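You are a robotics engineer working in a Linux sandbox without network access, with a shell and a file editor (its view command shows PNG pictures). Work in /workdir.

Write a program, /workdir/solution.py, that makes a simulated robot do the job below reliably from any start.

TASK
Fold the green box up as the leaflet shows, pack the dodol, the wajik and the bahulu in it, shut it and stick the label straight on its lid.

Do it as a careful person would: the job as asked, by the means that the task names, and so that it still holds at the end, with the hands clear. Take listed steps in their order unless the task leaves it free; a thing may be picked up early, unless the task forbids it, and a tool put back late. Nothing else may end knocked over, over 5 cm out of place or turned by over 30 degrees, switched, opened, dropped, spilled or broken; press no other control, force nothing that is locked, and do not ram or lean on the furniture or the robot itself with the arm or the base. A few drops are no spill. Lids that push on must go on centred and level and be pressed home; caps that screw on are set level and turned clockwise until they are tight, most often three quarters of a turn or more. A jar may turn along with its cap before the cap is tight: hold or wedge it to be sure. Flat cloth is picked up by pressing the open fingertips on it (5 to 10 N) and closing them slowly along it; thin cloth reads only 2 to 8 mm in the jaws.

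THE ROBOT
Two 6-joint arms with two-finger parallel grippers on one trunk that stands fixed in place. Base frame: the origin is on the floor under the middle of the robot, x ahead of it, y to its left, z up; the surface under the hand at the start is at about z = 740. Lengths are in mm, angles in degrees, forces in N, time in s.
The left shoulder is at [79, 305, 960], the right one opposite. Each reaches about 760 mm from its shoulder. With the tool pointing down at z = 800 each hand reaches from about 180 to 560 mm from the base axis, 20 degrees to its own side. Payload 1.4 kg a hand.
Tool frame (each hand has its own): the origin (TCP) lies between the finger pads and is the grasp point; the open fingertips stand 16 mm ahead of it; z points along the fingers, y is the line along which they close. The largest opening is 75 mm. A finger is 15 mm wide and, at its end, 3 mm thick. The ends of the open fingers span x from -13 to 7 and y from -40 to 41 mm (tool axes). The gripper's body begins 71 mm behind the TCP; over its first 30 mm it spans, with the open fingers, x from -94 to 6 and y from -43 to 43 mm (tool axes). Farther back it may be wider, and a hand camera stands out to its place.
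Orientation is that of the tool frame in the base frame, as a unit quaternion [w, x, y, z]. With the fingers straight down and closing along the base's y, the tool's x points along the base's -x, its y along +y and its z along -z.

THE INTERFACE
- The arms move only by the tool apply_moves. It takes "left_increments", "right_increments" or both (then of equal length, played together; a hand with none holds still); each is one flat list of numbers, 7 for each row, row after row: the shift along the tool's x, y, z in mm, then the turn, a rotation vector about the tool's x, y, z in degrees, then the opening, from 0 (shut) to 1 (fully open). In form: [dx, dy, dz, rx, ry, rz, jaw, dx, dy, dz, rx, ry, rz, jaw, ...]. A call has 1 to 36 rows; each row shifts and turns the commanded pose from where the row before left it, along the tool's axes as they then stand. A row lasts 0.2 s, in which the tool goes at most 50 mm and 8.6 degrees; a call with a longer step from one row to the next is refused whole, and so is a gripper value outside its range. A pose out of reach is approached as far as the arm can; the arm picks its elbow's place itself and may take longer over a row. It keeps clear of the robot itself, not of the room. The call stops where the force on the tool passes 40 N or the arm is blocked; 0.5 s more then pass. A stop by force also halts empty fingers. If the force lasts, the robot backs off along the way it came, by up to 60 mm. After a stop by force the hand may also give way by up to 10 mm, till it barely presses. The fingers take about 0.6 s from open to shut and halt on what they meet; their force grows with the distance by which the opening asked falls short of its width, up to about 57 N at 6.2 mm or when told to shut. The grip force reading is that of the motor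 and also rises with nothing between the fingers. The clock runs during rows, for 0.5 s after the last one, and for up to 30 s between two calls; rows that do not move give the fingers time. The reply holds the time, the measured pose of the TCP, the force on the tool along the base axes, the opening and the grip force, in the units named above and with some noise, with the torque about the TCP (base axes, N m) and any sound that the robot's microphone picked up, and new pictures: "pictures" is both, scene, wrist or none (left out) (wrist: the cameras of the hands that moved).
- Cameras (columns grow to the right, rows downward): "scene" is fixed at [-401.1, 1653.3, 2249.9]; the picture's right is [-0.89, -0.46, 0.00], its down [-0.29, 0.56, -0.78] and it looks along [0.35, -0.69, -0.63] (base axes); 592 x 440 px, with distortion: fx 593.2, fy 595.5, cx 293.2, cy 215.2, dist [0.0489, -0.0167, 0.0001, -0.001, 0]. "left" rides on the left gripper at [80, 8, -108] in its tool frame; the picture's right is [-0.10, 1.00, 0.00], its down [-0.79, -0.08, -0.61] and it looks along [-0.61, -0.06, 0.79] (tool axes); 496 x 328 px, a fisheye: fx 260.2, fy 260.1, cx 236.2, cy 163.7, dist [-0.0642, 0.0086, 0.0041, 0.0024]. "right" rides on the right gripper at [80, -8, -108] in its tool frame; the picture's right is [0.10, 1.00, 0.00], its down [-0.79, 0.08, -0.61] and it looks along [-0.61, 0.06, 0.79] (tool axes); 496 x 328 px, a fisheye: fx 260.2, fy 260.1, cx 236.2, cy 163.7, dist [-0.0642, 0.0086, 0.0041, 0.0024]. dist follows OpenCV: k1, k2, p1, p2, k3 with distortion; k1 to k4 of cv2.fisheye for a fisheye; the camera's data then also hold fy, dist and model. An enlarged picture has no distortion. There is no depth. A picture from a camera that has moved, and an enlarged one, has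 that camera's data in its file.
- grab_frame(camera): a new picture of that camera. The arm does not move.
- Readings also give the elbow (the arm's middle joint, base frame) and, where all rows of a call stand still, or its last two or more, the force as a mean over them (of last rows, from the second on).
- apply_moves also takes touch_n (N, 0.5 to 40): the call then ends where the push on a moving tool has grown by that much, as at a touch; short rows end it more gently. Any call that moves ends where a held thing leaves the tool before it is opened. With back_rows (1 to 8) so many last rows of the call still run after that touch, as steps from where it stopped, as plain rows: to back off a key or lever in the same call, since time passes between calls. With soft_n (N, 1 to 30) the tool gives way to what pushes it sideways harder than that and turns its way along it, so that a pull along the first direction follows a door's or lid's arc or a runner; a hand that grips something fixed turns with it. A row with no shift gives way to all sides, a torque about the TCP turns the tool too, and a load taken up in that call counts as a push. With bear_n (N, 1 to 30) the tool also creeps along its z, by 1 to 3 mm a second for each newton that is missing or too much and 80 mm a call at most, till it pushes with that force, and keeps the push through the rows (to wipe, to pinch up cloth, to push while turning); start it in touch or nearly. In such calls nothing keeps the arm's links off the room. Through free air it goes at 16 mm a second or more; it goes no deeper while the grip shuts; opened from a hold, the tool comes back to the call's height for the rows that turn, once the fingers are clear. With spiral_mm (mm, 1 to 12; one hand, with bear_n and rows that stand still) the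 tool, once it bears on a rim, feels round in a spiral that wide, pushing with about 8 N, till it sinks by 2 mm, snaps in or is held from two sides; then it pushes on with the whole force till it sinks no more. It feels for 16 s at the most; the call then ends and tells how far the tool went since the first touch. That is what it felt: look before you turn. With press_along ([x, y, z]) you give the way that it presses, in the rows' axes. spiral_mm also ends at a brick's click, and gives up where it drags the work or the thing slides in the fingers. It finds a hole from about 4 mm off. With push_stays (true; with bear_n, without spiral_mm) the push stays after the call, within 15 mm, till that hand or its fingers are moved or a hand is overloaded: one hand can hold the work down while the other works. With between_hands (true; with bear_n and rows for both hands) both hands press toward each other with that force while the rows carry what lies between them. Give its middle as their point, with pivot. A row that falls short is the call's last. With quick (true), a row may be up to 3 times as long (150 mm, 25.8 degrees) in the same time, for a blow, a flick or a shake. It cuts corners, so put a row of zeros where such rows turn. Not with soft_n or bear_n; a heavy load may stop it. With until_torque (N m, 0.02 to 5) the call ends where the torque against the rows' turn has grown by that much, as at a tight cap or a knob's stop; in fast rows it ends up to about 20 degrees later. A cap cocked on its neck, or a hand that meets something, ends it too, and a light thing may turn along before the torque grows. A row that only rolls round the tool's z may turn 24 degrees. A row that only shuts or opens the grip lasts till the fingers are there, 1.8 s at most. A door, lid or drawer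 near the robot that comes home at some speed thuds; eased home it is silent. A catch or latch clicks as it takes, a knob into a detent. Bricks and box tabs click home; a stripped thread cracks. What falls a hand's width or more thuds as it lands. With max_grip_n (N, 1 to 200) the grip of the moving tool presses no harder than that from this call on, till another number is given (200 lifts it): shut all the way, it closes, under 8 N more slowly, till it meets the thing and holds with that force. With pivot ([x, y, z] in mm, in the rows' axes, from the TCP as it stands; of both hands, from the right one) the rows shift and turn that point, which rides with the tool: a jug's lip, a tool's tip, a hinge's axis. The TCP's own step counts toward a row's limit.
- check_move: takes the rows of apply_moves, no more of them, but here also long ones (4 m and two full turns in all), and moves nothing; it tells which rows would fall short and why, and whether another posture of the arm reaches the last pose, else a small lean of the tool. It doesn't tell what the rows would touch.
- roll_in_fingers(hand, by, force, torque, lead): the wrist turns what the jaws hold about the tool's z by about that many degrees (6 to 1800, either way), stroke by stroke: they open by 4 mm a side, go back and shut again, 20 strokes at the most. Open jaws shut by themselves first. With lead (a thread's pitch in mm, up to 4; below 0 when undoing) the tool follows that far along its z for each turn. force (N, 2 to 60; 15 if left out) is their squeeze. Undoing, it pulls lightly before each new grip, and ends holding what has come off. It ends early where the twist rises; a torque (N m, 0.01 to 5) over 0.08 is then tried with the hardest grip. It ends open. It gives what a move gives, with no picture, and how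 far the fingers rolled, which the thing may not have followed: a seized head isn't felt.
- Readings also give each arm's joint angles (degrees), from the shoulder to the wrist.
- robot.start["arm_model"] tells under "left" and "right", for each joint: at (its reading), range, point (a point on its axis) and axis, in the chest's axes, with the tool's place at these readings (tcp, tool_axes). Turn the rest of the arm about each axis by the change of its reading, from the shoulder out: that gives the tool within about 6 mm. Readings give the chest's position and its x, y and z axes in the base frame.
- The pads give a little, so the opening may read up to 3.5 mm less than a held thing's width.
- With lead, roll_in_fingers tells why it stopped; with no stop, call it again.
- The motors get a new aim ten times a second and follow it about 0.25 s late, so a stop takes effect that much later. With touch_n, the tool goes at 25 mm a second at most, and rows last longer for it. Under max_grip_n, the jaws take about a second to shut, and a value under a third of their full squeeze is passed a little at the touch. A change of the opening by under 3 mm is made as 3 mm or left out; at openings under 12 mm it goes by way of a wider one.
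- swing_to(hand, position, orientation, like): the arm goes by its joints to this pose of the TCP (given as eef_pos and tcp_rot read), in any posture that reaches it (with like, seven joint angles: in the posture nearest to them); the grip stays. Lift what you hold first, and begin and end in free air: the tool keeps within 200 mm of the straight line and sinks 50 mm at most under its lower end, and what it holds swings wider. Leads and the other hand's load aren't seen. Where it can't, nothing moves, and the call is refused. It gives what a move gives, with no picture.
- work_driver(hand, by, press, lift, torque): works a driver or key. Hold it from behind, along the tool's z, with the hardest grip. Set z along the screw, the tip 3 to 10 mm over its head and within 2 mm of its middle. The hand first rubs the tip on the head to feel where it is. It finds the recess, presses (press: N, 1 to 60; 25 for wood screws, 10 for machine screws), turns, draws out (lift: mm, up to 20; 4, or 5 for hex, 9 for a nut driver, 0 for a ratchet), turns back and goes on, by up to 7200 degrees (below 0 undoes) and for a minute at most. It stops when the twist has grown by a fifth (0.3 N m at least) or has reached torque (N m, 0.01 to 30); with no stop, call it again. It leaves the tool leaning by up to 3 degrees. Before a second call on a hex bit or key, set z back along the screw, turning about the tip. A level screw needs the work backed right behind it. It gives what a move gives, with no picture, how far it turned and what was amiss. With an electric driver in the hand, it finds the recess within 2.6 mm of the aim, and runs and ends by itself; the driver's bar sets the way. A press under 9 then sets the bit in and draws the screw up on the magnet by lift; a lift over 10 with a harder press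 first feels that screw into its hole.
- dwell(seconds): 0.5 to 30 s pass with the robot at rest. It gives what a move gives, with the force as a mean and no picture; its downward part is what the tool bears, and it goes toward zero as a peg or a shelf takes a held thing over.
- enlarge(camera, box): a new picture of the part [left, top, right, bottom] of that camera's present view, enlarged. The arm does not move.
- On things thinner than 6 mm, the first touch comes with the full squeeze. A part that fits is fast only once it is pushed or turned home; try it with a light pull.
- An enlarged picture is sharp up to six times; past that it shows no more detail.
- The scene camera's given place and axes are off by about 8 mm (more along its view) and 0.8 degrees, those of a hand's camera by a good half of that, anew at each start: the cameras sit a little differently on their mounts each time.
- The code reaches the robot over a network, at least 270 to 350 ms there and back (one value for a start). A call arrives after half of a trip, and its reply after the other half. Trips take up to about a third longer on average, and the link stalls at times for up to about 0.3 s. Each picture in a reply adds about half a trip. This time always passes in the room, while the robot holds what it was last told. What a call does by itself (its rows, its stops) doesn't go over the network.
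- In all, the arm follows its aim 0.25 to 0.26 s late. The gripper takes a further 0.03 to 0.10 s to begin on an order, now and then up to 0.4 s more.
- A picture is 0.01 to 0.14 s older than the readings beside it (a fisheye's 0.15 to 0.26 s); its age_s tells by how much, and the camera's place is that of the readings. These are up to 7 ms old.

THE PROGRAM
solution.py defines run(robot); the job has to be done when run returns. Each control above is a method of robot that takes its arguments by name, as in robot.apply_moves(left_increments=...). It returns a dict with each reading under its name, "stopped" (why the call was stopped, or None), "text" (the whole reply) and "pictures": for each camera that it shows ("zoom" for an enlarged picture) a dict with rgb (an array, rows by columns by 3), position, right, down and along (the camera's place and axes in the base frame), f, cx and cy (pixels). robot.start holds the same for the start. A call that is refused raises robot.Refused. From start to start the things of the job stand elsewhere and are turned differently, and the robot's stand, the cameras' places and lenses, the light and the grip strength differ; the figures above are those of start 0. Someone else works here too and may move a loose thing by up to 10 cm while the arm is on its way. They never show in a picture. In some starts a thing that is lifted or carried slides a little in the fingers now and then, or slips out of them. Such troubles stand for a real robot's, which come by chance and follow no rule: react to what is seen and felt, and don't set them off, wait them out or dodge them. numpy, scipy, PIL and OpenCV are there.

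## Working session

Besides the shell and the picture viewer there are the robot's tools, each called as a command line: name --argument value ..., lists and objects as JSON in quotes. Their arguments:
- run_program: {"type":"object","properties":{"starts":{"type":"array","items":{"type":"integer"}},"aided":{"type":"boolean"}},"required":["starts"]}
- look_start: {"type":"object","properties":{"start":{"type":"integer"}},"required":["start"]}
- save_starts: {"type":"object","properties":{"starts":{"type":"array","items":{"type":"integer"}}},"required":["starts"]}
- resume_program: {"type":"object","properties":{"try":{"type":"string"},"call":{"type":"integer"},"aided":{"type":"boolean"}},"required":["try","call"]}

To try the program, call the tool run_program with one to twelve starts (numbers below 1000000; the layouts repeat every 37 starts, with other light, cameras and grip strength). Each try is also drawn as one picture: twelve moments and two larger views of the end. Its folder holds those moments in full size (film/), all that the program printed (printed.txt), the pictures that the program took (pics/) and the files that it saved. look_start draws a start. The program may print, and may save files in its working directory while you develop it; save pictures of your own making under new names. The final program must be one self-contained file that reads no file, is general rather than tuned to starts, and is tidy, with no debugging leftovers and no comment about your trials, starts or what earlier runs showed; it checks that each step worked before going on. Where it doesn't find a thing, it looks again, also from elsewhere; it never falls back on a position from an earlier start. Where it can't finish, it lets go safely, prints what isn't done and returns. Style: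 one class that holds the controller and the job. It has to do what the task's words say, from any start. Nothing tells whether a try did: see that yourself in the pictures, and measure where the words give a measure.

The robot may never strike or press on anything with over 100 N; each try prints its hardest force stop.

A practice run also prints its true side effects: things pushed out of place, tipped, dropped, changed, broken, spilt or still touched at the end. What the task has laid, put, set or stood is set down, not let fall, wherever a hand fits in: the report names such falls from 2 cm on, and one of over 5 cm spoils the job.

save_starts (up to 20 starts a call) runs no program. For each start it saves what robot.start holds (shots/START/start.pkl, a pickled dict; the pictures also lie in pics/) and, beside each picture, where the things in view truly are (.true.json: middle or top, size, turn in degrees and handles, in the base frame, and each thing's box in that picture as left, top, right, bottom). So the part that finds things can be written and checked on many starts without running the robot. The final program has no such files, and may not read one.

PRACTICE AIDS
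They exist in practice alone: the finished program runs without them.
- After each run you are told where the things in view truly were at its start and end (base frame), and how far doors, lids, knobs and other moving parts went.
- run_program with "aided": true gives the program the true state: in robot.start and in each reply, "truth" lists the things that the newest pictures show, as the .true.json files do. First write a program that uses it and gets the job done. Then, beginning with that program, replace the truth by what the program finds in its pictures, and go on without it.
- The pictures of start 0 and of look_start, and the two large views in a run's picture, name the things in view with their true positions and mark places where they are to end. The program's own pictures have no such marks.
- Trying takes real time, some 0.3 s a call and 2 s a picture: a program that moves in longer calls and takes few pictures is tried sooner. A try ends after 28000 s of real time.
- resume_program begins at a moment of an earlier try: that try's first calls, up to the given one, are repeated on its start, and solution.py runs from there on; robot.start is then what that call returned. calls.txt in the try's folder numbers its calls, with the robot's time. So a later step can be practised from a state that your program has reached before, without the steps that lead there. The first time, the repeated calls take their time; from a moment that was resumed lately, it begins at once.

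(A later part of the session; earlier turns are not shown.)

```bash
cd /workdir; cat why.py | cut -c1-200 | head -14; ls runs/044_start40/ck*; grep -n "=== put the wajik" -B6 runs/044_start40/out.txt | sed -E 's/ +/ /g' | cut -c1-140 | head -12; sed -n '/def notice/,/def spot_label/p;/def in_tray/,/def find_table_edge/p' src/25_things.py
```

```text
exec(open('/workdir/ckl.py').read())
import builtins
P=builtins.print
def why(p, steps):
    P('box',p.box_places[-1],'edge %.0f'%p.table_edge,{k:round(v) for k,v in p.angles.items() if abs(v)>4}, p.failures)
    for r,s in steps:
        blk={}
        for h in HANDS:
            v=s.gaps[h].argmax()
            g={n:min(p.gap(p.hand_balls(h,s.goals[v,k],s.jaws[v,k]),{n:sl[n]},s.touch) for k,sl in enumerate(s.slabs) if n in sl) for n in set().union(*s.slabs)}
            blk[h[0]]={n:round(float(x)) for n,x in g.items() if x<3}
        P(' ',r,s.title,'ok',[(s.gaps[h]>0).sum().item() for h in HANDS],blk,'here',[len(p.variants(s,h,p.box,0,12)) for h in HANDS],
          'holders',[(p.holders(s).gaps[h]>0).sum().item() for h in HANDS] if s.held else '', 'arr',bool(p.arrange(s,p.box)))
    grips=[(s.title,[len(p.variants(s,h,p.box,0,30)) for h in HANDS]) for s in p.handles()]; P('  grips',grips)
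runs/044_start40/ck0_call44.pkl
runs/044_start40/ck10_call150.pkl
runs/044_start40/ck11_call163.pkl
runs/044_start40/ck12_call166.pkl
runs/044_start40/ck13_call169.pkl
runs/044_start40/ck14_call172.pkl
runs/044_start40/ck15_call180.pkl
runs/044_start40/ck16_call191.pkl
runs/044_start40/ck17_call195.pkl
runs/044_start40/ck18_call198.pkl
runs/044_start40/ck19_call201.pkl
runs/044_start40/ck1_call44.pkl
runs/044_start40/ck20_call211.pkl
runs/044_start40/ck21_call215.pkl
runs/044_start40/ck22_call218.pkl
runs/044_start40/ck23_call221.pkl
runs/044_start40/ck24_call231.pkl
runs/044_start40/ck25_call235.pkl
runs/044_start40/ck26_call238.pkl
runs/044_start40/ck27_call241.pkl
runs/044_start40/ck28_call249.pkl
runs/044_start40/ck29_call260.pkl
runs/044_start40/ck2_call55.pkl
runs/044_start40/ck30_call264.pkl
runs/044_start40/ck31_call267.pkl
runs/044_start40/ck32_call270.pkl
runs/044_start40/ck33_call300.pkl
runs/044_start40/ck34_call308.pkl
runs/044_start40/ck35_call316.pkl
runs/044_start40/ck36_call333.pkl
runs/044_start40/ck37_call344.pkl
runs/044_start40/ck38_call349.pkl
runs/044_start40/ck39_call355.pkl
runs/044_start40/ck3_call66.pkl
runs/044_start40/ck40_call366.pkl
runs/044_start40/ck41_call383.pkl
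runs/044_start40/ck42_call394.pkl
runs/044_start40/ck43_call409.pkl
runs/044_start40/ck44_call420.pkl
runs/044_start40/ck45_call433.pkl
runs/044_start40/ck46_call444.pkl
runs/044_start40/ck47_call461.pkl
runs/044_start40/ck48_call469.pkl
runs/044_start40/ck49_call484.pkl
runs/044_start40/ck4_call77.pkl
runs/044_start40/ck50_call491.pkl
runs/044_start40/ck51_call520.pkl
runs/044_start40/ck52_call530.pkl
runs/044_start40/ck53_call539.pkl
runs/044_start40/ck54_call548.pkl
runs/044_start40/ck55_call565.pkl
runs/044_start40/ck56_call572.pkl
runs/044_start40/ck57_call582.pkl
runs/044_start40/ck58_call589.pkl
runs/044_start40/ck59_call596.pkl
runs/044_start40/ck5_call88.pkl
runs/044_start40/ck60_call603.pkl
runs/044_start40/ck61_call611.pkl
runs/044_start40/ck62_call645.pkl
runs/044_start40/ck63_call645.pkl
runs/044_start40/ck64_call658.pkl
runs/044_start40/ck65_call687.pkl
runs/044_start40/ck66_call687.pkl
runs/044_start40/ck67_call715.pkl
runs/044_start40/ck68_call749.pkl
runs/044_start40/ck69_call782.pkl
runs/044_start40/ck6_call105.pkl
runs/044_start40/ck70_call814.pkl
runs/044_start40/ck7_call113.pkl
runs/044_start40/ck8_call125.pkl
runs/044_start40/ck9_call135.pkl
455-steps 66 wajik
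456- look left [689] hits 174 0.84 misfit 2 place [416.7 164.3 -24.6] 0.3s
457-[695] near t=2047.5 | l tip[128.8 262.9 29.9] err[ 0.4 -0.8 -0.3] F[0.3 1. 0.7] w67.5 g0 B417,174,741,-23,0 bw=89.6 lbe=89.5 rbe=89.5 rf
458-[696] down t=2049.1 | l tip[128.7 262.9 5.6] err[ 0.2 -0.7 -0.7] F[-0.3 0.1 0.1] w67.5 g0 B417,174,741,-23,0 bw=89.6 lbe=89.5 rbe=89.5 r
459-[697] jaw t=2052.4 | l tip[127.7 263.7 4.4] err[-0.7 0.1 -1.8] F[-1.7 -0.9 1.7] w45.5 g6 B417,174,741,-23,0 bw=89.6 lbe=89.5 rbe=89.5 rf
460-[699] up t=2055.2 | l tip[124.6 262. 52.6] err[-3.9 -1.6 -8.6] F[-1.9 -2.1 -0.8] w45.5 g7 B417,174,741,-23,0 bw=89.6 llw=1.3 rbe=89.5 rf
461:=== put the wajik by left t=2055.2 cost -22 along [ 0. 5.2 -8.6] box [416.7 164.3 -24.6] 
462-SNAG the left hand has no free way
463- look left [702] hits 246 0.80 misfit 0 place [418.8 165.3 -24.2] NEW 0.2s
464:=== put the wajik by left t=2063.3 cost -22 along [ 0. 5.2 -8.6] box [418.8 165.3 -24.2] 
465:=== put the wajik by left t=2063.3 cost -58 along [-0. 5.2 -8.6] box [418.8 165.3 -24.2] 
--
    def notice(self, view):
        """Notes the sweets that a view shows whole. Returns their poses."""
        found = {}
        for name, mask in self.wrappers(view).items():
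            mask = cv2.morphologyEx(np.uint8(mask) * view.free, cv2.MORPH_OPEN, np.ones((2, 2), np.uint8))
            options = []
            for place, sides in self.footprints(view, cv2.morphologyEx(mask, cv2.MORPH_CLOSE, np.ones((7, 7), np.uint8))):
                far = norm(place[:3, 3] - self.eye(view)[:3, 3])
                off = abs(sides - SWEET[:2]).max() / (4.2 + 0.012 * far + 15 * self.in_tray(place))
                if off < 1 and far < 700 and self.table_edge < place[0, 3] < self.table_edge + 620:
                    options.append((off, far, place))
            if options:
                _, far, found[name] = min(options, key=lambda option: option[0])
                old_far, old = self.things.get(name, (999, np.eye(4)))
                if far < max(old_far, 330) or norm(old[:3, 3] - found[name][:3, 3]) > 0.04 * far:
                    self.note(name, found[name], far)
        return found

    def spot_label(self, view, middle, reach, on_lid=False):
    def in_tray(self, place):
        return self.angles["left outer"] > 60 and (abs(carry(inv(self.box), place[:3, 3])[:2]) < (80, 40)).all()

    def note(self, name, place, far=999):
        """Keeps a thing's pose, and from how far it was seen. A sweet may be in the box; with no pose it is in the hand."""
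        for known in (self.things, self.obstacles, self.packed):
            known.pop(name, None)
        if place is None:
            return
        if name in SWEETS and self.in_tray(place):
            self.packed[name] = shift(0, 0, 2 * HALF_CARD) @ inv(self.box) @ place
        else:
            self.things[name] = far, place
            self.obstacles[name] = block(place, {"feeder": FEEDER + 4, "label": np.r_[LABEL, 1]}.get(name, SWEET))

    def view_of(self, h, place, size, far):
        """Takes a hand's camera to where it sees a block whole, as nearly from above as it can."""
        goals, ways = self.vantages(h, place[:3, 3], far, 1500, 42, 0.38)
        corners = carry(inv(self.box) @ place, np.transpose(choices((-0.6, 0, 0.6), (-0.6, 0, 0.6), (0, 1))) * size)
        eyes = goals @ self.arms[h].mount
        ways += 400 * (1 - unit(eyes[:, :3, 3] - place[:3, 3])[:, 2]) + self.random.uniform(0, 40, len(ways))
        near, poses = np.argsort(ways)[:70], list(self.folded().values())
        unseen = np.array([1 - self.in_sight(h, goals[k], corners, poses).mean() for k in near])
        for k in near[np.argsort(ways[near] + 1500 * unseen)[:4]]:
            with suppress(Snag):
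                self.reach(h, goals[k], OPEN)
                return self.shoot(h)
        return None

    def view_inside(self):
        """A view of the inside of the tray. The box's place is taken anew from it."""
        view = self.view_of("left", self.box @ shift(0, 0, 21), np.array([130, 76, 0]), (215, 290))
        if view and self.look("left", view):
            view.found = self.notice(view)
        return view

    def seek(self, name):
        """Looks at a sweet from close by. If it isn't there, looks in the box and all over the table."""
        spots = [(x, y) for y in (320, 120, 480, -100) for x in (self.table_edge + 130, self.table_edge + 340)]
        for attempt in range(24):
            if name in self.things and attempt % 3 < 2:
                place = self.things[name][1]
                view = self.view_of("left" if place[1, 3] > -60 else "right", place, SWEET, (210, 290))
            elif self.angles["left outer"] > 60 and attempt % 6 in (0, 2):
                view = self.view_inside()
            else:
                spots.append(spots.pop(0))
                view = self.view_of("left", planar(*spots[-1], 0), np.array([200, 200, 0]), (340, 430))
            if view and name in view.found and norm(self.eye(view)[:3, 3] - view.found[name][:3, 3]) < 380:
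                return self.note(name, view.found[name], 300)
        raise Snag(f"the {name} can't be found")

    def find_table_edge(self, views):
```

```bash
cd /workdir; cat > t50.py <<'E'
exec(open('/workdir/why.py').read())
p=ck('044_start40',66)
p=p[0] if isinstance(p,tuple) else p
P(p.box_places[-1], p.things.keys(), {k:(v[0][:3,3].round(),v[1],v[2]) for k,v in p.obstacles.items()}, p.packed.keys())
name='wajik'; slot=planar(34,2,0,3)[None]
step=p.put_step(name,slot,np.zeros(1)); grips=np.unique(step.grips[step.gaps['left']>=min(step.gaps['left'].max(),1)])
takes=p.takes(name,grips); step=p.put_step(name,slot,np.zeros(1),takes); put=p.arrange(step,p.box)
take=next(job for job in takes if job.hand==put.hand and job.step.grips[job.index]==put.step.grips[put.index])
a=p.arms['left']; g0=p.box@take.step.goals[take.index,-1]; a.goal=g0; a.q=p.motor_angles('left',g0)[0]; a.load=40; a.jaw=46
g1=p.box@put.step.goals[put.index,0]
P(a.q.round(), p.motor_angles('left',g1), g0[:3,3], g1[:3,3]); P('right',p.arms['right'].goal[:3,3])
P(p.route('left',g1,46) is None)
q=np.linspace(a.q,p.motor_angles('left',g1)[0],12); body=p.body('left',q,46)
P(p.room(body).round(), p.apart(body,p.stance('right')).round(), p.gap(body[:,1],p.box_slabs()).round(), p.chain(a,q)[0][:,:3,3].round())
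E
python3 t50.py 2>&1 | tail -30 | cut -c1-420
```

```text
[417. 165. -24.] dict_keys(['label', 'feeder', 'bahulu', 'wajik']) {'leaflet': (array([745.,   0., 740.]), array([   0, -600,    0]), array([200., 263., 300.])), 'label': (array([ 422., -334.,  815.]), array([-30., -40.,   0.]), array([30., 40.,  1.])), 'feeder': (array([ 453., -359.,  740.]), array([-61., -62.,   0.]), array([61., 62., 79.])), 'bahulu': (array([396., 353., 740.]), array([-23., -42.,   0.]), array([2
[-5. 61. 54. 36. 96.  7.] (array([ 32.,  39.,  81.,  66., 121.,  99.]), np.float64(18.48410010756777)) [646. 354. 801.] [436. 125. 841.]
right [ 260. -420.  930.]
True
[39. 40. 43. 62. 88. 99. 99. 99. 99. 99. 99. 99.] [593. 577. 561. 545. 529. 513. 480. 450. 423. 399. 378. 361.] [ 99.  60.  18. -22. -15. -19. -21. -29. -13. -12.  10.  32.] [[642. 366. 796.]
 [627. 333. 798.]
 [611. 301. 800.]
 [593. 273. 802.]
 [575. 246. 806.]
 [555. 223. 809.]
 [535. 202. 813.]
 [515. 183. 818.]
 [495. 168. 823.]
 [475. 155. 828.]
 [456. 144. 834.]
 [437. 136. 841.]]
```

```bash
cd /workdir; grep -n "friction\|MU_" sim/sim.py | cut -c1-200 | head; sed -n 1,200p ex/x2.py | cut -c1-240 | head -70
```

```text
28:            return f'<geom name="{name}#{k}" {shape} friction="{mu} .005 .0001" mass="{mass if mass is not None else H.volume * 1e-9 * CARD_DENSITY}" contype="{ct[0]}" conaffinity="{ct[1]}" {extra}
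29:        X_ = '<geom name="table#" type="plane" pos="0 0 .74" size="2 2 .1" friction=".55 .005 .0001" contype="1" conaffinity="7"/>'
42:                X_ += f'<body name="{h}{i}" gravcomp="1"><inertial pos="{S(a.points[min(i + 1, 5)] / 1e3)}" mass="{(.3, .6, .6, .3, .2, .5)[i]}" diaginertia=".002 .002 .002"/><joint name="{h}{i}" p
51:                X_ += geom(b, h + ' finger', np.array(lv(0, -7, 2.7) + lv(-28, -28, 7)) * m, D, MU_FINGER, .02, c, 'priority="1" solimp=".99 .999 .0005"') + geom(b, h + ' finger', np.array(lv(-28, 
52:                if sg == 1: X_ += geom(b, h + ' finger', cube((-2, -34, -88), (8.4, 24, -81.7)), D, MU_FINGER, .005, c, 'priority="1" solimp=".99 .999 .0005"')
53:                X_ += geom(b, h + ' pad', np.array([(u, v, z) for z, x in ((-.5, -6.5), (-PAD, -6.5 - .7 * PAD)) for u in (x, 6) for v in (0, 1)]) * m, None, MU_PAD, .005, c, 'priority="2" condim="
65:            x += ''.join(geom(name, name, V, G, MU_CARD, ct=(4, 7)) for V in parts)
import glob
def _begin(s, job):
    c = vars(s).setdefault('count', {}); key = job.step.title
    if key.split()[0] in ('roll', 'raise', 'shut', 'lift', 'bend', 'push'): c[key] = c.get(key, 0) + (1 if key[:4] in 'roll shut' else .4)
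    g = job.step.goals[job.index, 0]
    say(f"=== {job.step.title} by {job.hand} t={s.reply['t']} cost {job.cost:.0f} along {g[:3, 2] * 10} box {s.box_places[-1]}", 'to %s' % np.r_[job.way[-1, :2, 3], heading(job.way[-1])] if hasattr(job, 'way') else ''); Packer.begin(s, job)
def _play(s, job, phase, **o):
    Packer.play(s, job, phase, **o); phase = phase if isinstance(phase, str) else 'f%.0f' % phase[0]['force'][2]; s.state(phase, job.hand, *([job.holder.hand] if job.holding else []))
    if re.search(SNAP, job.step.title + ':' + phase): zoom(s, s.where(job.hand)[:3, 3], job.step.title + ':' + phase)
def zoom(s, point, tag='', half=46):
    if SIM(s): return
    c = s.robot.start['pictures']['scene']; u, v = np.clip(project(c, carry(inv(camera_pose(c)), point)), 50, (540, 390))
    r = s.robot.enlarge(camera='scene', box=[int(u - half), int(v - half * .75), int(u + half), int(v + half * .75)])
    im = cv2.resize(r['pictures']['zoom']['rgb'][..., ::-1], (400, 300), interpolation=cv2.INTER_AREA); cv2.putText(im, f'{s.robot.n} {tag}', (4, 14), 0, .45, (0, 255, 255), 1); cv2.imwrite(f'z{s.robot.n:04d}.png', im)
Dev.begin, Dev.play = _begin, _play
SNAP = '^(roll|raise|bend|peel|lay|shut).*:(over|down|squeeze|leave|on|off|home|press|away)'
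def _recover(s, e): say('SNAG', e); Packer.recover(s, e)
Dev.recover = _recover
def print(*a): pass
def SIM(p): return 'err' in vars(p.robot.r)
def _fit_mount(p, view):
    if not SIM(p): return Packer.fit_mount(p, view)
    h = view.hand; a = p.arms[h]
    a.mean[12:18] = a.learnt[12:18] = p.robot.r.err[h][12:18] + p.random.normal(0, 1, 6) * np.repeat((.08, .5), 3); a.weight[12:18, 12:18] = np.diag(np.repeat((.1, .6), 3) ** -2.)
Dev.fit_mount = _fit_mount
def true_pose_of(p, name, z=TABLE):
    t = p.robot.truth[name]; return vars(p).get('offset', np.eye(4)) @ planar(*t['centre'][:2], t['yaw'], z)
def report_things(p):
    for name, (far, place) in [*p.things.items(), *((k, (0, p.box @ v)) for k, v in p.packed.items())]:
        key = {'feeder': 'label feeder'}.get(name, name)
        if key in p.robot.truth:
            d = inv(true_pose_of(p, key)) @ place; say(f'   thing {name} far {far:.0f} at {place[:2, 3]} {heading(place):.0f} off {d[:2, 3]} {wrap(2 * heading(d)) / 2:.1f}')
def start_up(p):
    p.get_bearings(); t = p.robot.truth['green box']; p.offset = p.box @ inv(planar(*t['centre'][:2], t['yaw']))
    say('edge', p.table_edge, 'offset', p.offset[:2, 3], heading(p.offset), 't', p.reply['t']); report_things(p)
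def checkpoint(p, k):
    if SIM(p):
        v, p.views = p.views, []; log = p.robot.r.__dict__.pop('log', None)
        pickle.dump((p.__dict__ | dict(robot=None), p.robot.r, p.robot.n), open(f'ck{k}.pkl', 'wb')); p.views = v; p.robot.r.log = log
    else: pickle.dump((p.__dict__ | dict(robot=None, views=[]), p.robot.start, p.robot.truth, p.robot.n), open(f'ck{k}_call{p.robot.n}.pkl', 'wb')); p.dump()
def true_place(s):
    M = true_pose_of(s, 'green box'); return np.r_[M[:2, 3], heading(M)]
def TN(n): return 'green box ' + {'front': 'front wall', 'back': 'back wall', 'tuck': 'tuck flap'}.get(n, n.replace('inner', 'inner wall').replace('outer', 'outer wall').replace('top', 'wall top').replace('wing', 'lid wing'))
def _inspect(s, h, after, *more):
    s.robot.lately = set(); ok = Packer.inspect(s, h, after, *more); off = wrap(s.box_places[-1] - true_place(s))
    fresh = [n for n in list(s.panels)[1:] if TN(n) in s.robot.lately]
    bad = {n: (round(s.angles[n]), round(s.now(n))) for n in fresh if 'top' not in n and abs(s.flap_angle(n) - s.now(n) - (s.now(n.replace('inner', 'top')) if 'inner' in n else 0)) > 9 + 5 * ('wing' in n or 'ear' in n)}
    if norm(off * (1, 1, 3)) > 12 and 'green box' in s.robot.lately: bad['place'] = off
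    if bad or not ok: say('   INSPECT', ok, bad)
    if bad and CHEAT:
        s.angles.update({n: s.now(n) for n in fresh}); s.unsure = dict.fromkeys(s.unsure, 2.)
        if 'place' in bad: s.box_places.append(true_place(s)); s.adjust(); s.touched = True; s.look(h)
    return ok
CHEAT = False
def _anchor(s, h):
    a = s.read_pose(h); t = s.reply['t']; Packer.anchor(s, h); say('   ANCHOR', h, s.arms[h].adrift, six(inv(a) @ s.read_pose(h)), s.reply['t'] - t)
Dev.anchor = _anchor
Dev.inspect = _inspect
def _persist(s, lack, one_try, tries):
    def f():
        s.k = vars(s).get('k', 0) + 1; checkpoint(s, s.k); say(f'steps {s.k} {lack}')
        if s.reply['t'] > LIMIT or s.k > STEPS or max([0, *vars(s).get('count', {}).values()]) > REPEAT: raise Over
        try: return one_try()
        except (Snag, Over): raise
        except Exception: say(traceback.format_exc()); s.errors = vars(s).get('errors', 0) + 1; raise Snag('error') if s.errors < 3 else Over
    Packer.persist(s, lack, f, tries)
Dev.persist = _persist
def stages(p):
    p.persist('fold', p.fold_tray, 75); say('TRAY DONE')
```

```bash
cd /workdir; sed -i 's/\[5 if "top" in k else 1 for k in s.cn\]/[5 if "top" in k else vars(s).get("lidk", 3.7) if k == "lid" else 1 for k in s.cn]/' sim/par.py
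cat > sim/s6.py <<'E'
"""s6.py 'list of dict(lid,tuck,el,et,mu,k,mf,place,seed)' : one shut attempt (or n) each"""
from tr import *
import copy
base = {}
for c in eval(sys.argv[1]):
    place = c.get('place', (400, -50, -60)); t0 = time.time()
    if place not in base:
        p, r = fresh(9, dict(pre7, wing=92.5, tuck=54, lid=1), place); r.film = False
        for i, k in enumerate(prog.SWEETS):
            a = r.m.jnt_qposadr[r.m.body(k).jntadr[0]]; P = inv(p.offset) @ p.box @ planar((i - 1) * 53, 3, 0, 12.3); r.d.qpos[a:a + 3] = P[:3, 3] / 1e3; r.d.qpos[a + 3:a + 7] = Rotation.from_matrix(P[:3, :3]).as_quat()[[3, 0, 1, 2]]
        r.idle(.5); p.views = []; r.frames = []; log = r.__dict__.pop('log'); base[place] = pickle.dumps((p.__dict__ | dict(robot=None), r, p.robot.n))
    state, r, calls = pickle.loads(base[place]); p = prog.Dev(r); p.__dict__.update({a: b for a, b in state.items() if a != 'robot'}); r.log = prog.OUT; r.film = bool(c.get('film'))
    p.random = np.random.default_rng(c.get('seed', 0)); r.lidk = c.get('k', 3.7)
    for g in range(r.m.ngeom):
        n = r.m.geom(g).name
        if n.startswith('table'): r.m.geom_friction[g, 0] = c.get('mu', .4); r.m.geom_priority[g] = 1
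        if 'finger' in n: r.m.geom_friction[g, 0] = c.get('mf', .55)
        if ' pad' in n: r.m.geom_friction[g, 0] = c.get('mp', 1.)
    for m, e in (('lid', 'el'), ('tuck', 'et')):
        i = r.cn.index(m); r.d.qpos[r.ca[i]] = np.radians(c[m]); r.rest[i] = c[m]; p.angles[m] = c[m] + c.get(e, 0)
    r.idle(.5); out = []
    P = lambda s, job, phase, **o: (prog.Packer.play(s, job, phase, **o), out.append('%s %.0f/%.0f' % (phase[:4] if isinstance(phase, str) else '*', *(np.degrees(r.d.qpos[r.ca[r.cn.index(m)]]) for m in ('lid', 'tuck')))))[0]
    prog.Dev.play = P
    def begin(s, job):
        s.approach(job); job.place = s.box @ planar(*c.get('off', (0, 0, 0)), 0) @ shift(0, 0, c.get('dz', 0)); s.touched = True
    prog.Dev.begin = begin
    for attempt in range(c.get('n', 1)):
        b0 = r.B('floor'); step = eval(c.get('step', 'p.shut_step(48)')); res = do(p, step)
        if res is None: out.append('NOJOB'); break
        L, T = (np.degrees(r.d.qpos[r.ca[r.cn.index(m)]]) for m in ('lid', 'tuck'))
        out.append('=> %.0f/%.0f %s slid %s' % (L, T, res[1][:12], (inv(b0) @ r.B('floor'))[:2, 3].round()))
        if L > 85: break
        p.angles.update(lid=L, tuck=T); f = r.B('floor'); q = p.offset @ f; p.box_places.append(np.r_[q[:2, 3], heading(q)]); p.adjust()
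    print({k: v for k, v in c.items() if k != 'step'}, ' '.join(out), '%.0fs' % (time.time() - t0), flush=True)
    if c.get('film'): keep(r)
E
./mk.sh x2; cd sim; TAG=a timeout 500 python3 s6.py "[dict(lid=1,tuck=54,mu=m,step='p.shut_step(48,138)') for m in (.55,.35)]" 2>&1 | tail -12 | cut -c1-260
```

```text
{'lid': 1, 'tuck': 54, 'mu': 0.55} near 1/55 over 24/105 down 64/134 home 69/76 leav 37/76 away 37/77 => 37/77 ok slid [ 3. -7.] 19s
{'lid': 1, 'tuck': 54, 'mu': 0.35} near 1/55 over 24/105 down 61/134 home 70/76 leav 37/76 away 37/76 => 37/76 ok slid [  4. -12.] 13s
```

```bash
cd /workdir; cat > e50.py <<'E'
from ed import edit
edit('40_fold.py',
 ('return CREASE * self.panels[name].length * (angle', 'return (LID_CREASE if name == "lid" else CREASE) * self.panels[name].length * (angle'))
edit('01_const.py',
 ("# A crease: its stiffness (N mm per degree and mm of length), the share of a bend that stays, the bend\n# that springs back whole, and the time in which that part sets too while the bend is held.\nCREASE, SET_SHARE, YIELD, CREEP = 0.013, 0.6, 15.0, 10.0",
  "# A crease: its stiffness and that of the lid's (N mm per degree and mm of length), the share of a bend that stays,\n# the bend that springs back whole, and the time in which that part sets too while the bend is held.\nCREASE, LID_CREASE, SET_SHARE, YIELD, CREEP = 0.013, 0.048, 0.6, 15.0, 10.0"))
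edit('50_pack.py',
 (('    def shut_step(self, heel, bent):', '    def press_step('), '''    def shut_step(self, heel, bent=140):
        """The front finger pushes the tuck down till the jaws hold tuck and lid as a wedge. The hand swings the wedge over
        till the tuck's end is behind the front wall and lets the tuck go, and the rear finger pushes the lid home.

        The hand pushes downward all the while, since a push along the lid's way would slide the box.
        """
        spot, flip, lean = choices((0, 24, -24, 48, -48), (1, -1), (0, 14, -14, 28, -28))
        x, costs = X * flip[:, None], abs(lean) / 4 + abs(spot) / 8
        upright = aimed(-Z * cos(lean[:, None]) + x * sin(lean[:, None]), x)
        start, rest, corner = self.angles["lid"], self.angles["tuck"], self.panels["tuck"].hinge * Y
        first, second = (start + np.interp(start, (10, 46), (more, 0)) for more in (14, 22))
        caught = max(rest + 12, 100)

        def at(angles, tilt, point, finger, jaw, force, **more):
            tip = np.c_[-6.3 * np.sign(lean), finger * np.sign(upright[:, 1, 1]) * jaw / 2, 0 * lean]
            return to(placed(spin(X, tilt) @ upright, point + X * spot[:, None], tip), jaw=jaw, at=tip, force=force, angles=angles, **more)

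        def on_tuck(lid, tuck, clear=0, up=0, press=1.0, **more):
            angles = {"lid": lid, "tuck": tuck}
            frames = self.folded(angles)
            front, rear, normal = carry(frames["tuck"], corner + 41 * Y), carry(frames["lid"], corner - heel * Y), frames["lid"][:3, 2]
            tilt = np.clip(np.degrees(np.arctan2(*(rear - front)[:0:-1])), max(lid - 42, -14), 36)
            jaw = (rear - front) @ normal / (spin(X, tilt) @ Y @ normal) + clear
            push = frames["tuck"][:3, 2] * self.moment("tuck", tuck) / 41 if clear else -Z * press * self.moment("lid", lid) / WEDGE_LEVER
            return at(angles, tilt, front + up * Z, -1, min(jaw, OPEN), push, **more)

        def on_lid(lid, tilt=0, jaw=OPEN, up=0, press=None, **more):
            point = carry(self.folded({"lid": lid})["lid"], corner - heel * Y)
            press = self.moment("lid", lid) / (104 - heel) + 1.5 if press is None else press
            return at({"lid": lid, "tuck": 90 + (90 - lid) * 0.7}, tilt, point + up * Z, 1, jaw, -Z * press, **more)

        above = on_tuck(start, rest, OPEN, 55)
        step = self.step(
            "shut the lid", self.shut, costs, ("lid", "tuck"), above=[above], near=[on_tuck(start, rest, OPEN, 12)],
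            over=[on_tuck(start + (first - start) * t ** 0.6, rest + (caught - rest) * t, 12 - 9 * t, rows=2) for t in (0, 0.25, 0.5, 0.75, 1)],
            wedge=[on_tuck(first + (second - first) * t, caught + (bent - caught) * t, press=t, rows=2) for t in (0.25, 0.5, 0.75, 1)],
            down=[on_tuck(lid, bent, rows=2) for lid in np.linspace(second, 72, 9)[1:]],
            home=[on_lid(lid, tilt, jaw, rows=3) for lid, tilt, jaw in ((73, 27, 38), (75, 14, 46), (78, 3, 55), (82, 0, 64))]
            + [on_lid(90, rows=5), to(rows=2)],
            press=[on_lid(90, press=LID_PRESS, rows=4)],
            leave=[on_lid(90, press=0, rows=4), on_lid(90, up=70, press=0)],
            away=[dict(above, angles={"lid": 45})])
        step.harder = [[on_tuck(72, bent, press=press, rows=4)] for press in (1.4, 1.8)]
        step.back = [on_tuck(lid, bent, press=0, rows=2) for lid in (60, 50, 42)] + [on_tuck(40, 90, 12, rows=5), on_tuck(40, 90, OPEN, 60)]
        step.after, step.disturbs, tuck = {"lid": 90}, ["tuck"], self.set_by(rest, bent, 6)
        step.mishaps = [{"lid": lid, "tuck": tuck if lid < 60 else 90 + (90 - lid) * 0.7} for lid in (15, 30, 42, 54, 66, 78)]
        return step

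    def shut(self, job):
        h = job.hand

        def short():
            return self.where(h)[2, 3] - self.arms[h].goal[2, 3]

        self.begin(job)
        for phase in ("near", "over", "wedge", "down"):
            self.play(job, phase, max_grip_n=200)
            if phase != "wedge":
                self.settle(h)
        for ways in job.step.harder:
            if short() > 4:
                self.play(job, ways)
                self.wait(CREEP / 2)
        if short() > 8:
            return self.play(job, job.step.back)
        self.play(job, "home")
        if short() < 3:
            self.angles.update(tuck=90, back=91)
            self.play(job, "press")
            self.wait(FLAP_TIME)
        self.play(job, "leave")
        self.play(job, "away")

'''),
 ('''            bent, lay = 138 + min(a["lid"], 40) / 5, self.lay_step(dict.fromkeys(self.peels(), 0))
            steps = [(abs(heel - 48), self.shut_step(heel, bent)) for heel in (48, 52, 44)]''',
  '''            lay = self.lay_step(dict.fromkeys(self.peels(), 0))
            steps = [(abs(heel - 46), self.shut_step(heel)) for heel in (46, 50, 42)]'''))
edit('01_const.py', ("FLAP_TIME, WALL_TIME, TUCK_TIME, WING_PEAK, LID_BOW, LID_PRESS = 14, 18, 24, 153, 30, 22.0", "FLAP_TIME, WALL_TIME, TUCK_TIME, WING_PEAK, LID_BOW, LID_PRESS, WEDGE_LEVER = 14, 18, 24, 153, 30, 22.0, 45.0"))
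E
PYTHONPATH=. python3 e50.py; ./mk.sh x2; cd sim
(TAG=a timeout 500 python3 s6.py "[dict(lid=1,tuck=54,mu=.35,step='p.shut_step(46)'),dict(lid=1,tuck=54,mu=.3,k=6,mf=.4,mp=.6,step='p.shut_step(46)'),dict(lid=12,tuck=40,mu=.35,et=9,step='p.shut_step(46)')]" 2>&1 | tail -12 | cut -c1-260 ) &
TAG=b timeout 500 python3 s6.py "[dict(lid=54,tuck=69,mu=.35,step='p.shut_step(46)'),dict(lid=44,tuck=84,mu=.35,step='p.shut_step(46)'),dict(lid=20,tuck=86,mu=.35,k=6,step='p.shut_step(46)')]" 2>&1 | tail -12 | cut -c1-260; wait
```

```text
{'lid': 54, 'tuck': 69, 'mu': 0.35} near 56/70 over 59/83 wedg 67/85 down 76/81 home 85/51 leav 56/70 away 56/70 => 56/70 ok slid [-0. 24.] 20s
{'lid': 44, 'tuck': 84, 'mu': 0.35} near 46/85 over 48/97 wedg 55/118 down 79/115 home 90/89 pres 93/87 leav 56/85 away 56/85 => 56/85 ok slid [3. 8.] 21s
{'lid': 20, 'tuck': 86, 'mu': 0.35, 'k': 6} near 21/87 over 25/104 wedg 34/136 down 61/136 * 69/134 * 73/133 home 75/98 leav 43/87 away 43/87 => 43/87 ok slid [  3. -13.] 17s
{'lid': 1, 'tuck': 54, 'mu': 0.35} near 1/55 over 13/102 wedg 27/130 down 72/129 home 86/92 pres 93/87 leav 61/99 away 61/99 => 61/99 ok slid [2. 6.] 27s
{'lid': 1, 'tuck': 54, 'mu': 0.3, 'k': 6, 'mf': 0.4, 'mp': 0.6} near 1/55 over 12/103 wedg 18/136 down 55/143 * 64/142 * 68/142 home 62/101 leav 39/85 away 39/85 => 39/85 ok slid [ -0. -20.] 17s
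{'lid': 12, 'tuck': 40, 'mu': 0.35, 'et': 9} near 13/41 over 26/97 wedg 38/130 down 72/129 home 85/92 pres 93/86 leav 60/99 away 60/99 => 60/99 ok slid [3. 6.] 20s
```

```bash
cd /workdir; cat > e51.py <<'E'
from ed import edit
edit('50_pack.py',
 ('first, second = (start + np.interp(start, (10, 46), (more, 0)) for more in (14, 22))', 'first, second = (np.interp(start, (0, 10, 40), (more, more + 10, 44)) for more in (14, 22))'),
 ('''        def on_lid(lid, tilt=0, jaw=OPEN, up=0, press=None, **more):
            point = carry(self.folded({"lid": lid})["lid"], corner - heel * Y)
            press = self.moment("lid", lid) / (104 - heel) + 1.5 if press is None else press
            return at({"lid": lid, "tuck": 90 + (90 - lid) * 0.7}, tilt, point + up * Z, 1, jaw, -Z * press, **more)
''', '''        def on_lid(lid, press, tilt=0, jaw=OPEN, up=0, **more):
            point = carry(self.folded({"lid": lid})["lid"], corner - heel * Y)
            return at({"lid": lid, "tuck": 90 + (90 - lid) * 0.7}, tilt, point + up * Z, 1, jaw, -Z * press, **more)

        def home(press):
            stages = (73, 1.5, 27, 38), (75, 2, 14, 46), (78, 3, 3, 55), (82, 4, 0, 64), (88, 5, 0, OPEN), (90, 5, 0, OPEN)
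            return [on_lid(lid, press * self.moment("lid", lid) / (104 - heel) + more, tilt, jaw, rows=3) for lid, more, tilt, jaw in stages]
'''),
 (('''            home=[on_lid(lid, tilt, jaw, rows=3) for lid, tilt''', '''            away=[dict(above'''), '''            home=home(1), press=[on_lid(90, LID_PRESS, rows=4)], leave=[on_lid(90, 0, rows=4), on_lid(90, 0, up=70)],
'''),
 ('step.harder = [[on_tuck(72, bent, press=press, rows=4)] for press in (1.4, 1.8)]', 'step.harder = [([on_tuck(72, bent, press=press, rows=4)], home(press)) for press in (1.4, 1.8)]'),
 ('''        for ways in job.step.harder:
            if short() > 4:
                self.play(job, ways)
                self.wait(CREEP / 2)
''', '''        home = "home"
        for harder, firmer in job.step.harder:
            if short() > 4:
                home = firmer
                self.play(job, harder)
                self.wait(CREEP / 2)
'''),
 ('''        self.play(job, "home")
''', '''        self.play(job, home)
'''))
E
PYTHONPATH=. python3 e51.py; ./mk.sh x2; cd sim; sed -i "s/'p.shut_step(48)'/'p.shut_step(46)'/" s6.py
(TAG=a timeout 500 python3 s6.py "[dict(lid=1,tuck=54,mu=.3,k=6,mf=.4,mp=.6),dict(lid=1,tuck=45,mu=.35,et=8,off=(0,3,0),dz=2,seed=1),dict(lid=1,tuck=54,mu=.5,k=2.5,off=(0,-3,0),dz=-2,seed=2),dict(lid=12,tuck=36,et=12,el=3,mf=.9,seed=3)]" 2>&1 | tail -12 | cut -c1-260 ) &
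TAG=b timeout 500 python3 s6.py "[dict(lid=54,tuck=69,mu=.35),dict(lid=54,tuck=45,mu=.35),dict(lid=44,tuck=84,mu=.35,el=-3),dict(lid=20,tuck=86,mu=.35,k=6)]" 2>&1 | tail -12 | cut -c1-260; wait
```

```text
{'lid': 54, 'tuck': 69, 'mu': 0.35} near 56/70 over 58/78 wedg 60/79 down 77/80 home 86/45 leav 56/70 away 56/70 => 56/70 ok slid [-1. 24.] 17s
{'lid': 54, 'tuck': 45, 'mu': 0.35} near 56/46 over 65/49 wedg 64/54 down 82/59 home 88/28 pres 89/10 leav 56/46 away 56/46 => 56/46 ok slid [ 9. 28.] 25s
{'lid': 44, 'tuck': 84, 'mu': 0.35, 'el': -3} near 46/85 over 49/97 wedg 55/118 down 79/115 home 93/87 pres 93/86 leav 56/85 away 56/85 => 56/85 ok slid [-0. 12.] 21s
{'lid': 20, 'tuck': 86, 'mu': 0.35, 'k': 6} near 21/87 over 25/104 wedg 35/137 down 60/138 * 67/136 * 71/135 * 91/88 pres 93/87 leav 55/87 away 55/87 => 55/87 ok slid [ 6. -6.] 22s
{'lid': 1, 'tuck': 54, 'mu': 0.3, 'k': 6, 'mf': 0.4, 'mp': 0.6} near 1/55 over 12/103 wedg 17/136 down 55/143 * 63/143 * 67/142 * 86/92 pres 90/89 leav 54/85 away 54/85 => 54/85 ok slid [ 3. -9.] 30s
{'lid': 1, 'tuck': 45, 'mu': 0.35, 'et': 8, 'off': (0, 3, 0), 'dz': 2, 'seed': 1} near 1/46 over 14/98 wedg 27/128 down 72/128 home 91/88 pres 93/87 leav 60/99 away 60/99 => 60/99 ok slid [ 3. 11.] 21s
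{'lid': 1, 'tuck': 54, 'mu': 0.5, 'k': 2.5, 'off': (0, -3, 0), 'dz': -2, 'seed': 2} near 2/55 over 16/100 wedg 32/129 down 78/127 home 93/86 pres 93/86 leav 65/98 away 65/98 => 65/98 ok slid [0. 5.] 20s
{'lid': 12, 'tuck': 36, 'et': 12, 'el': 3, 'mf': 0.9, 'seed': 3} near 14/38 over 27/98 wedg 38/132 down 71/131 home 93/87 pres 93/86 leav 56/76 away 56/76 => 56/76 ok slid [4. 5.] 17s
```

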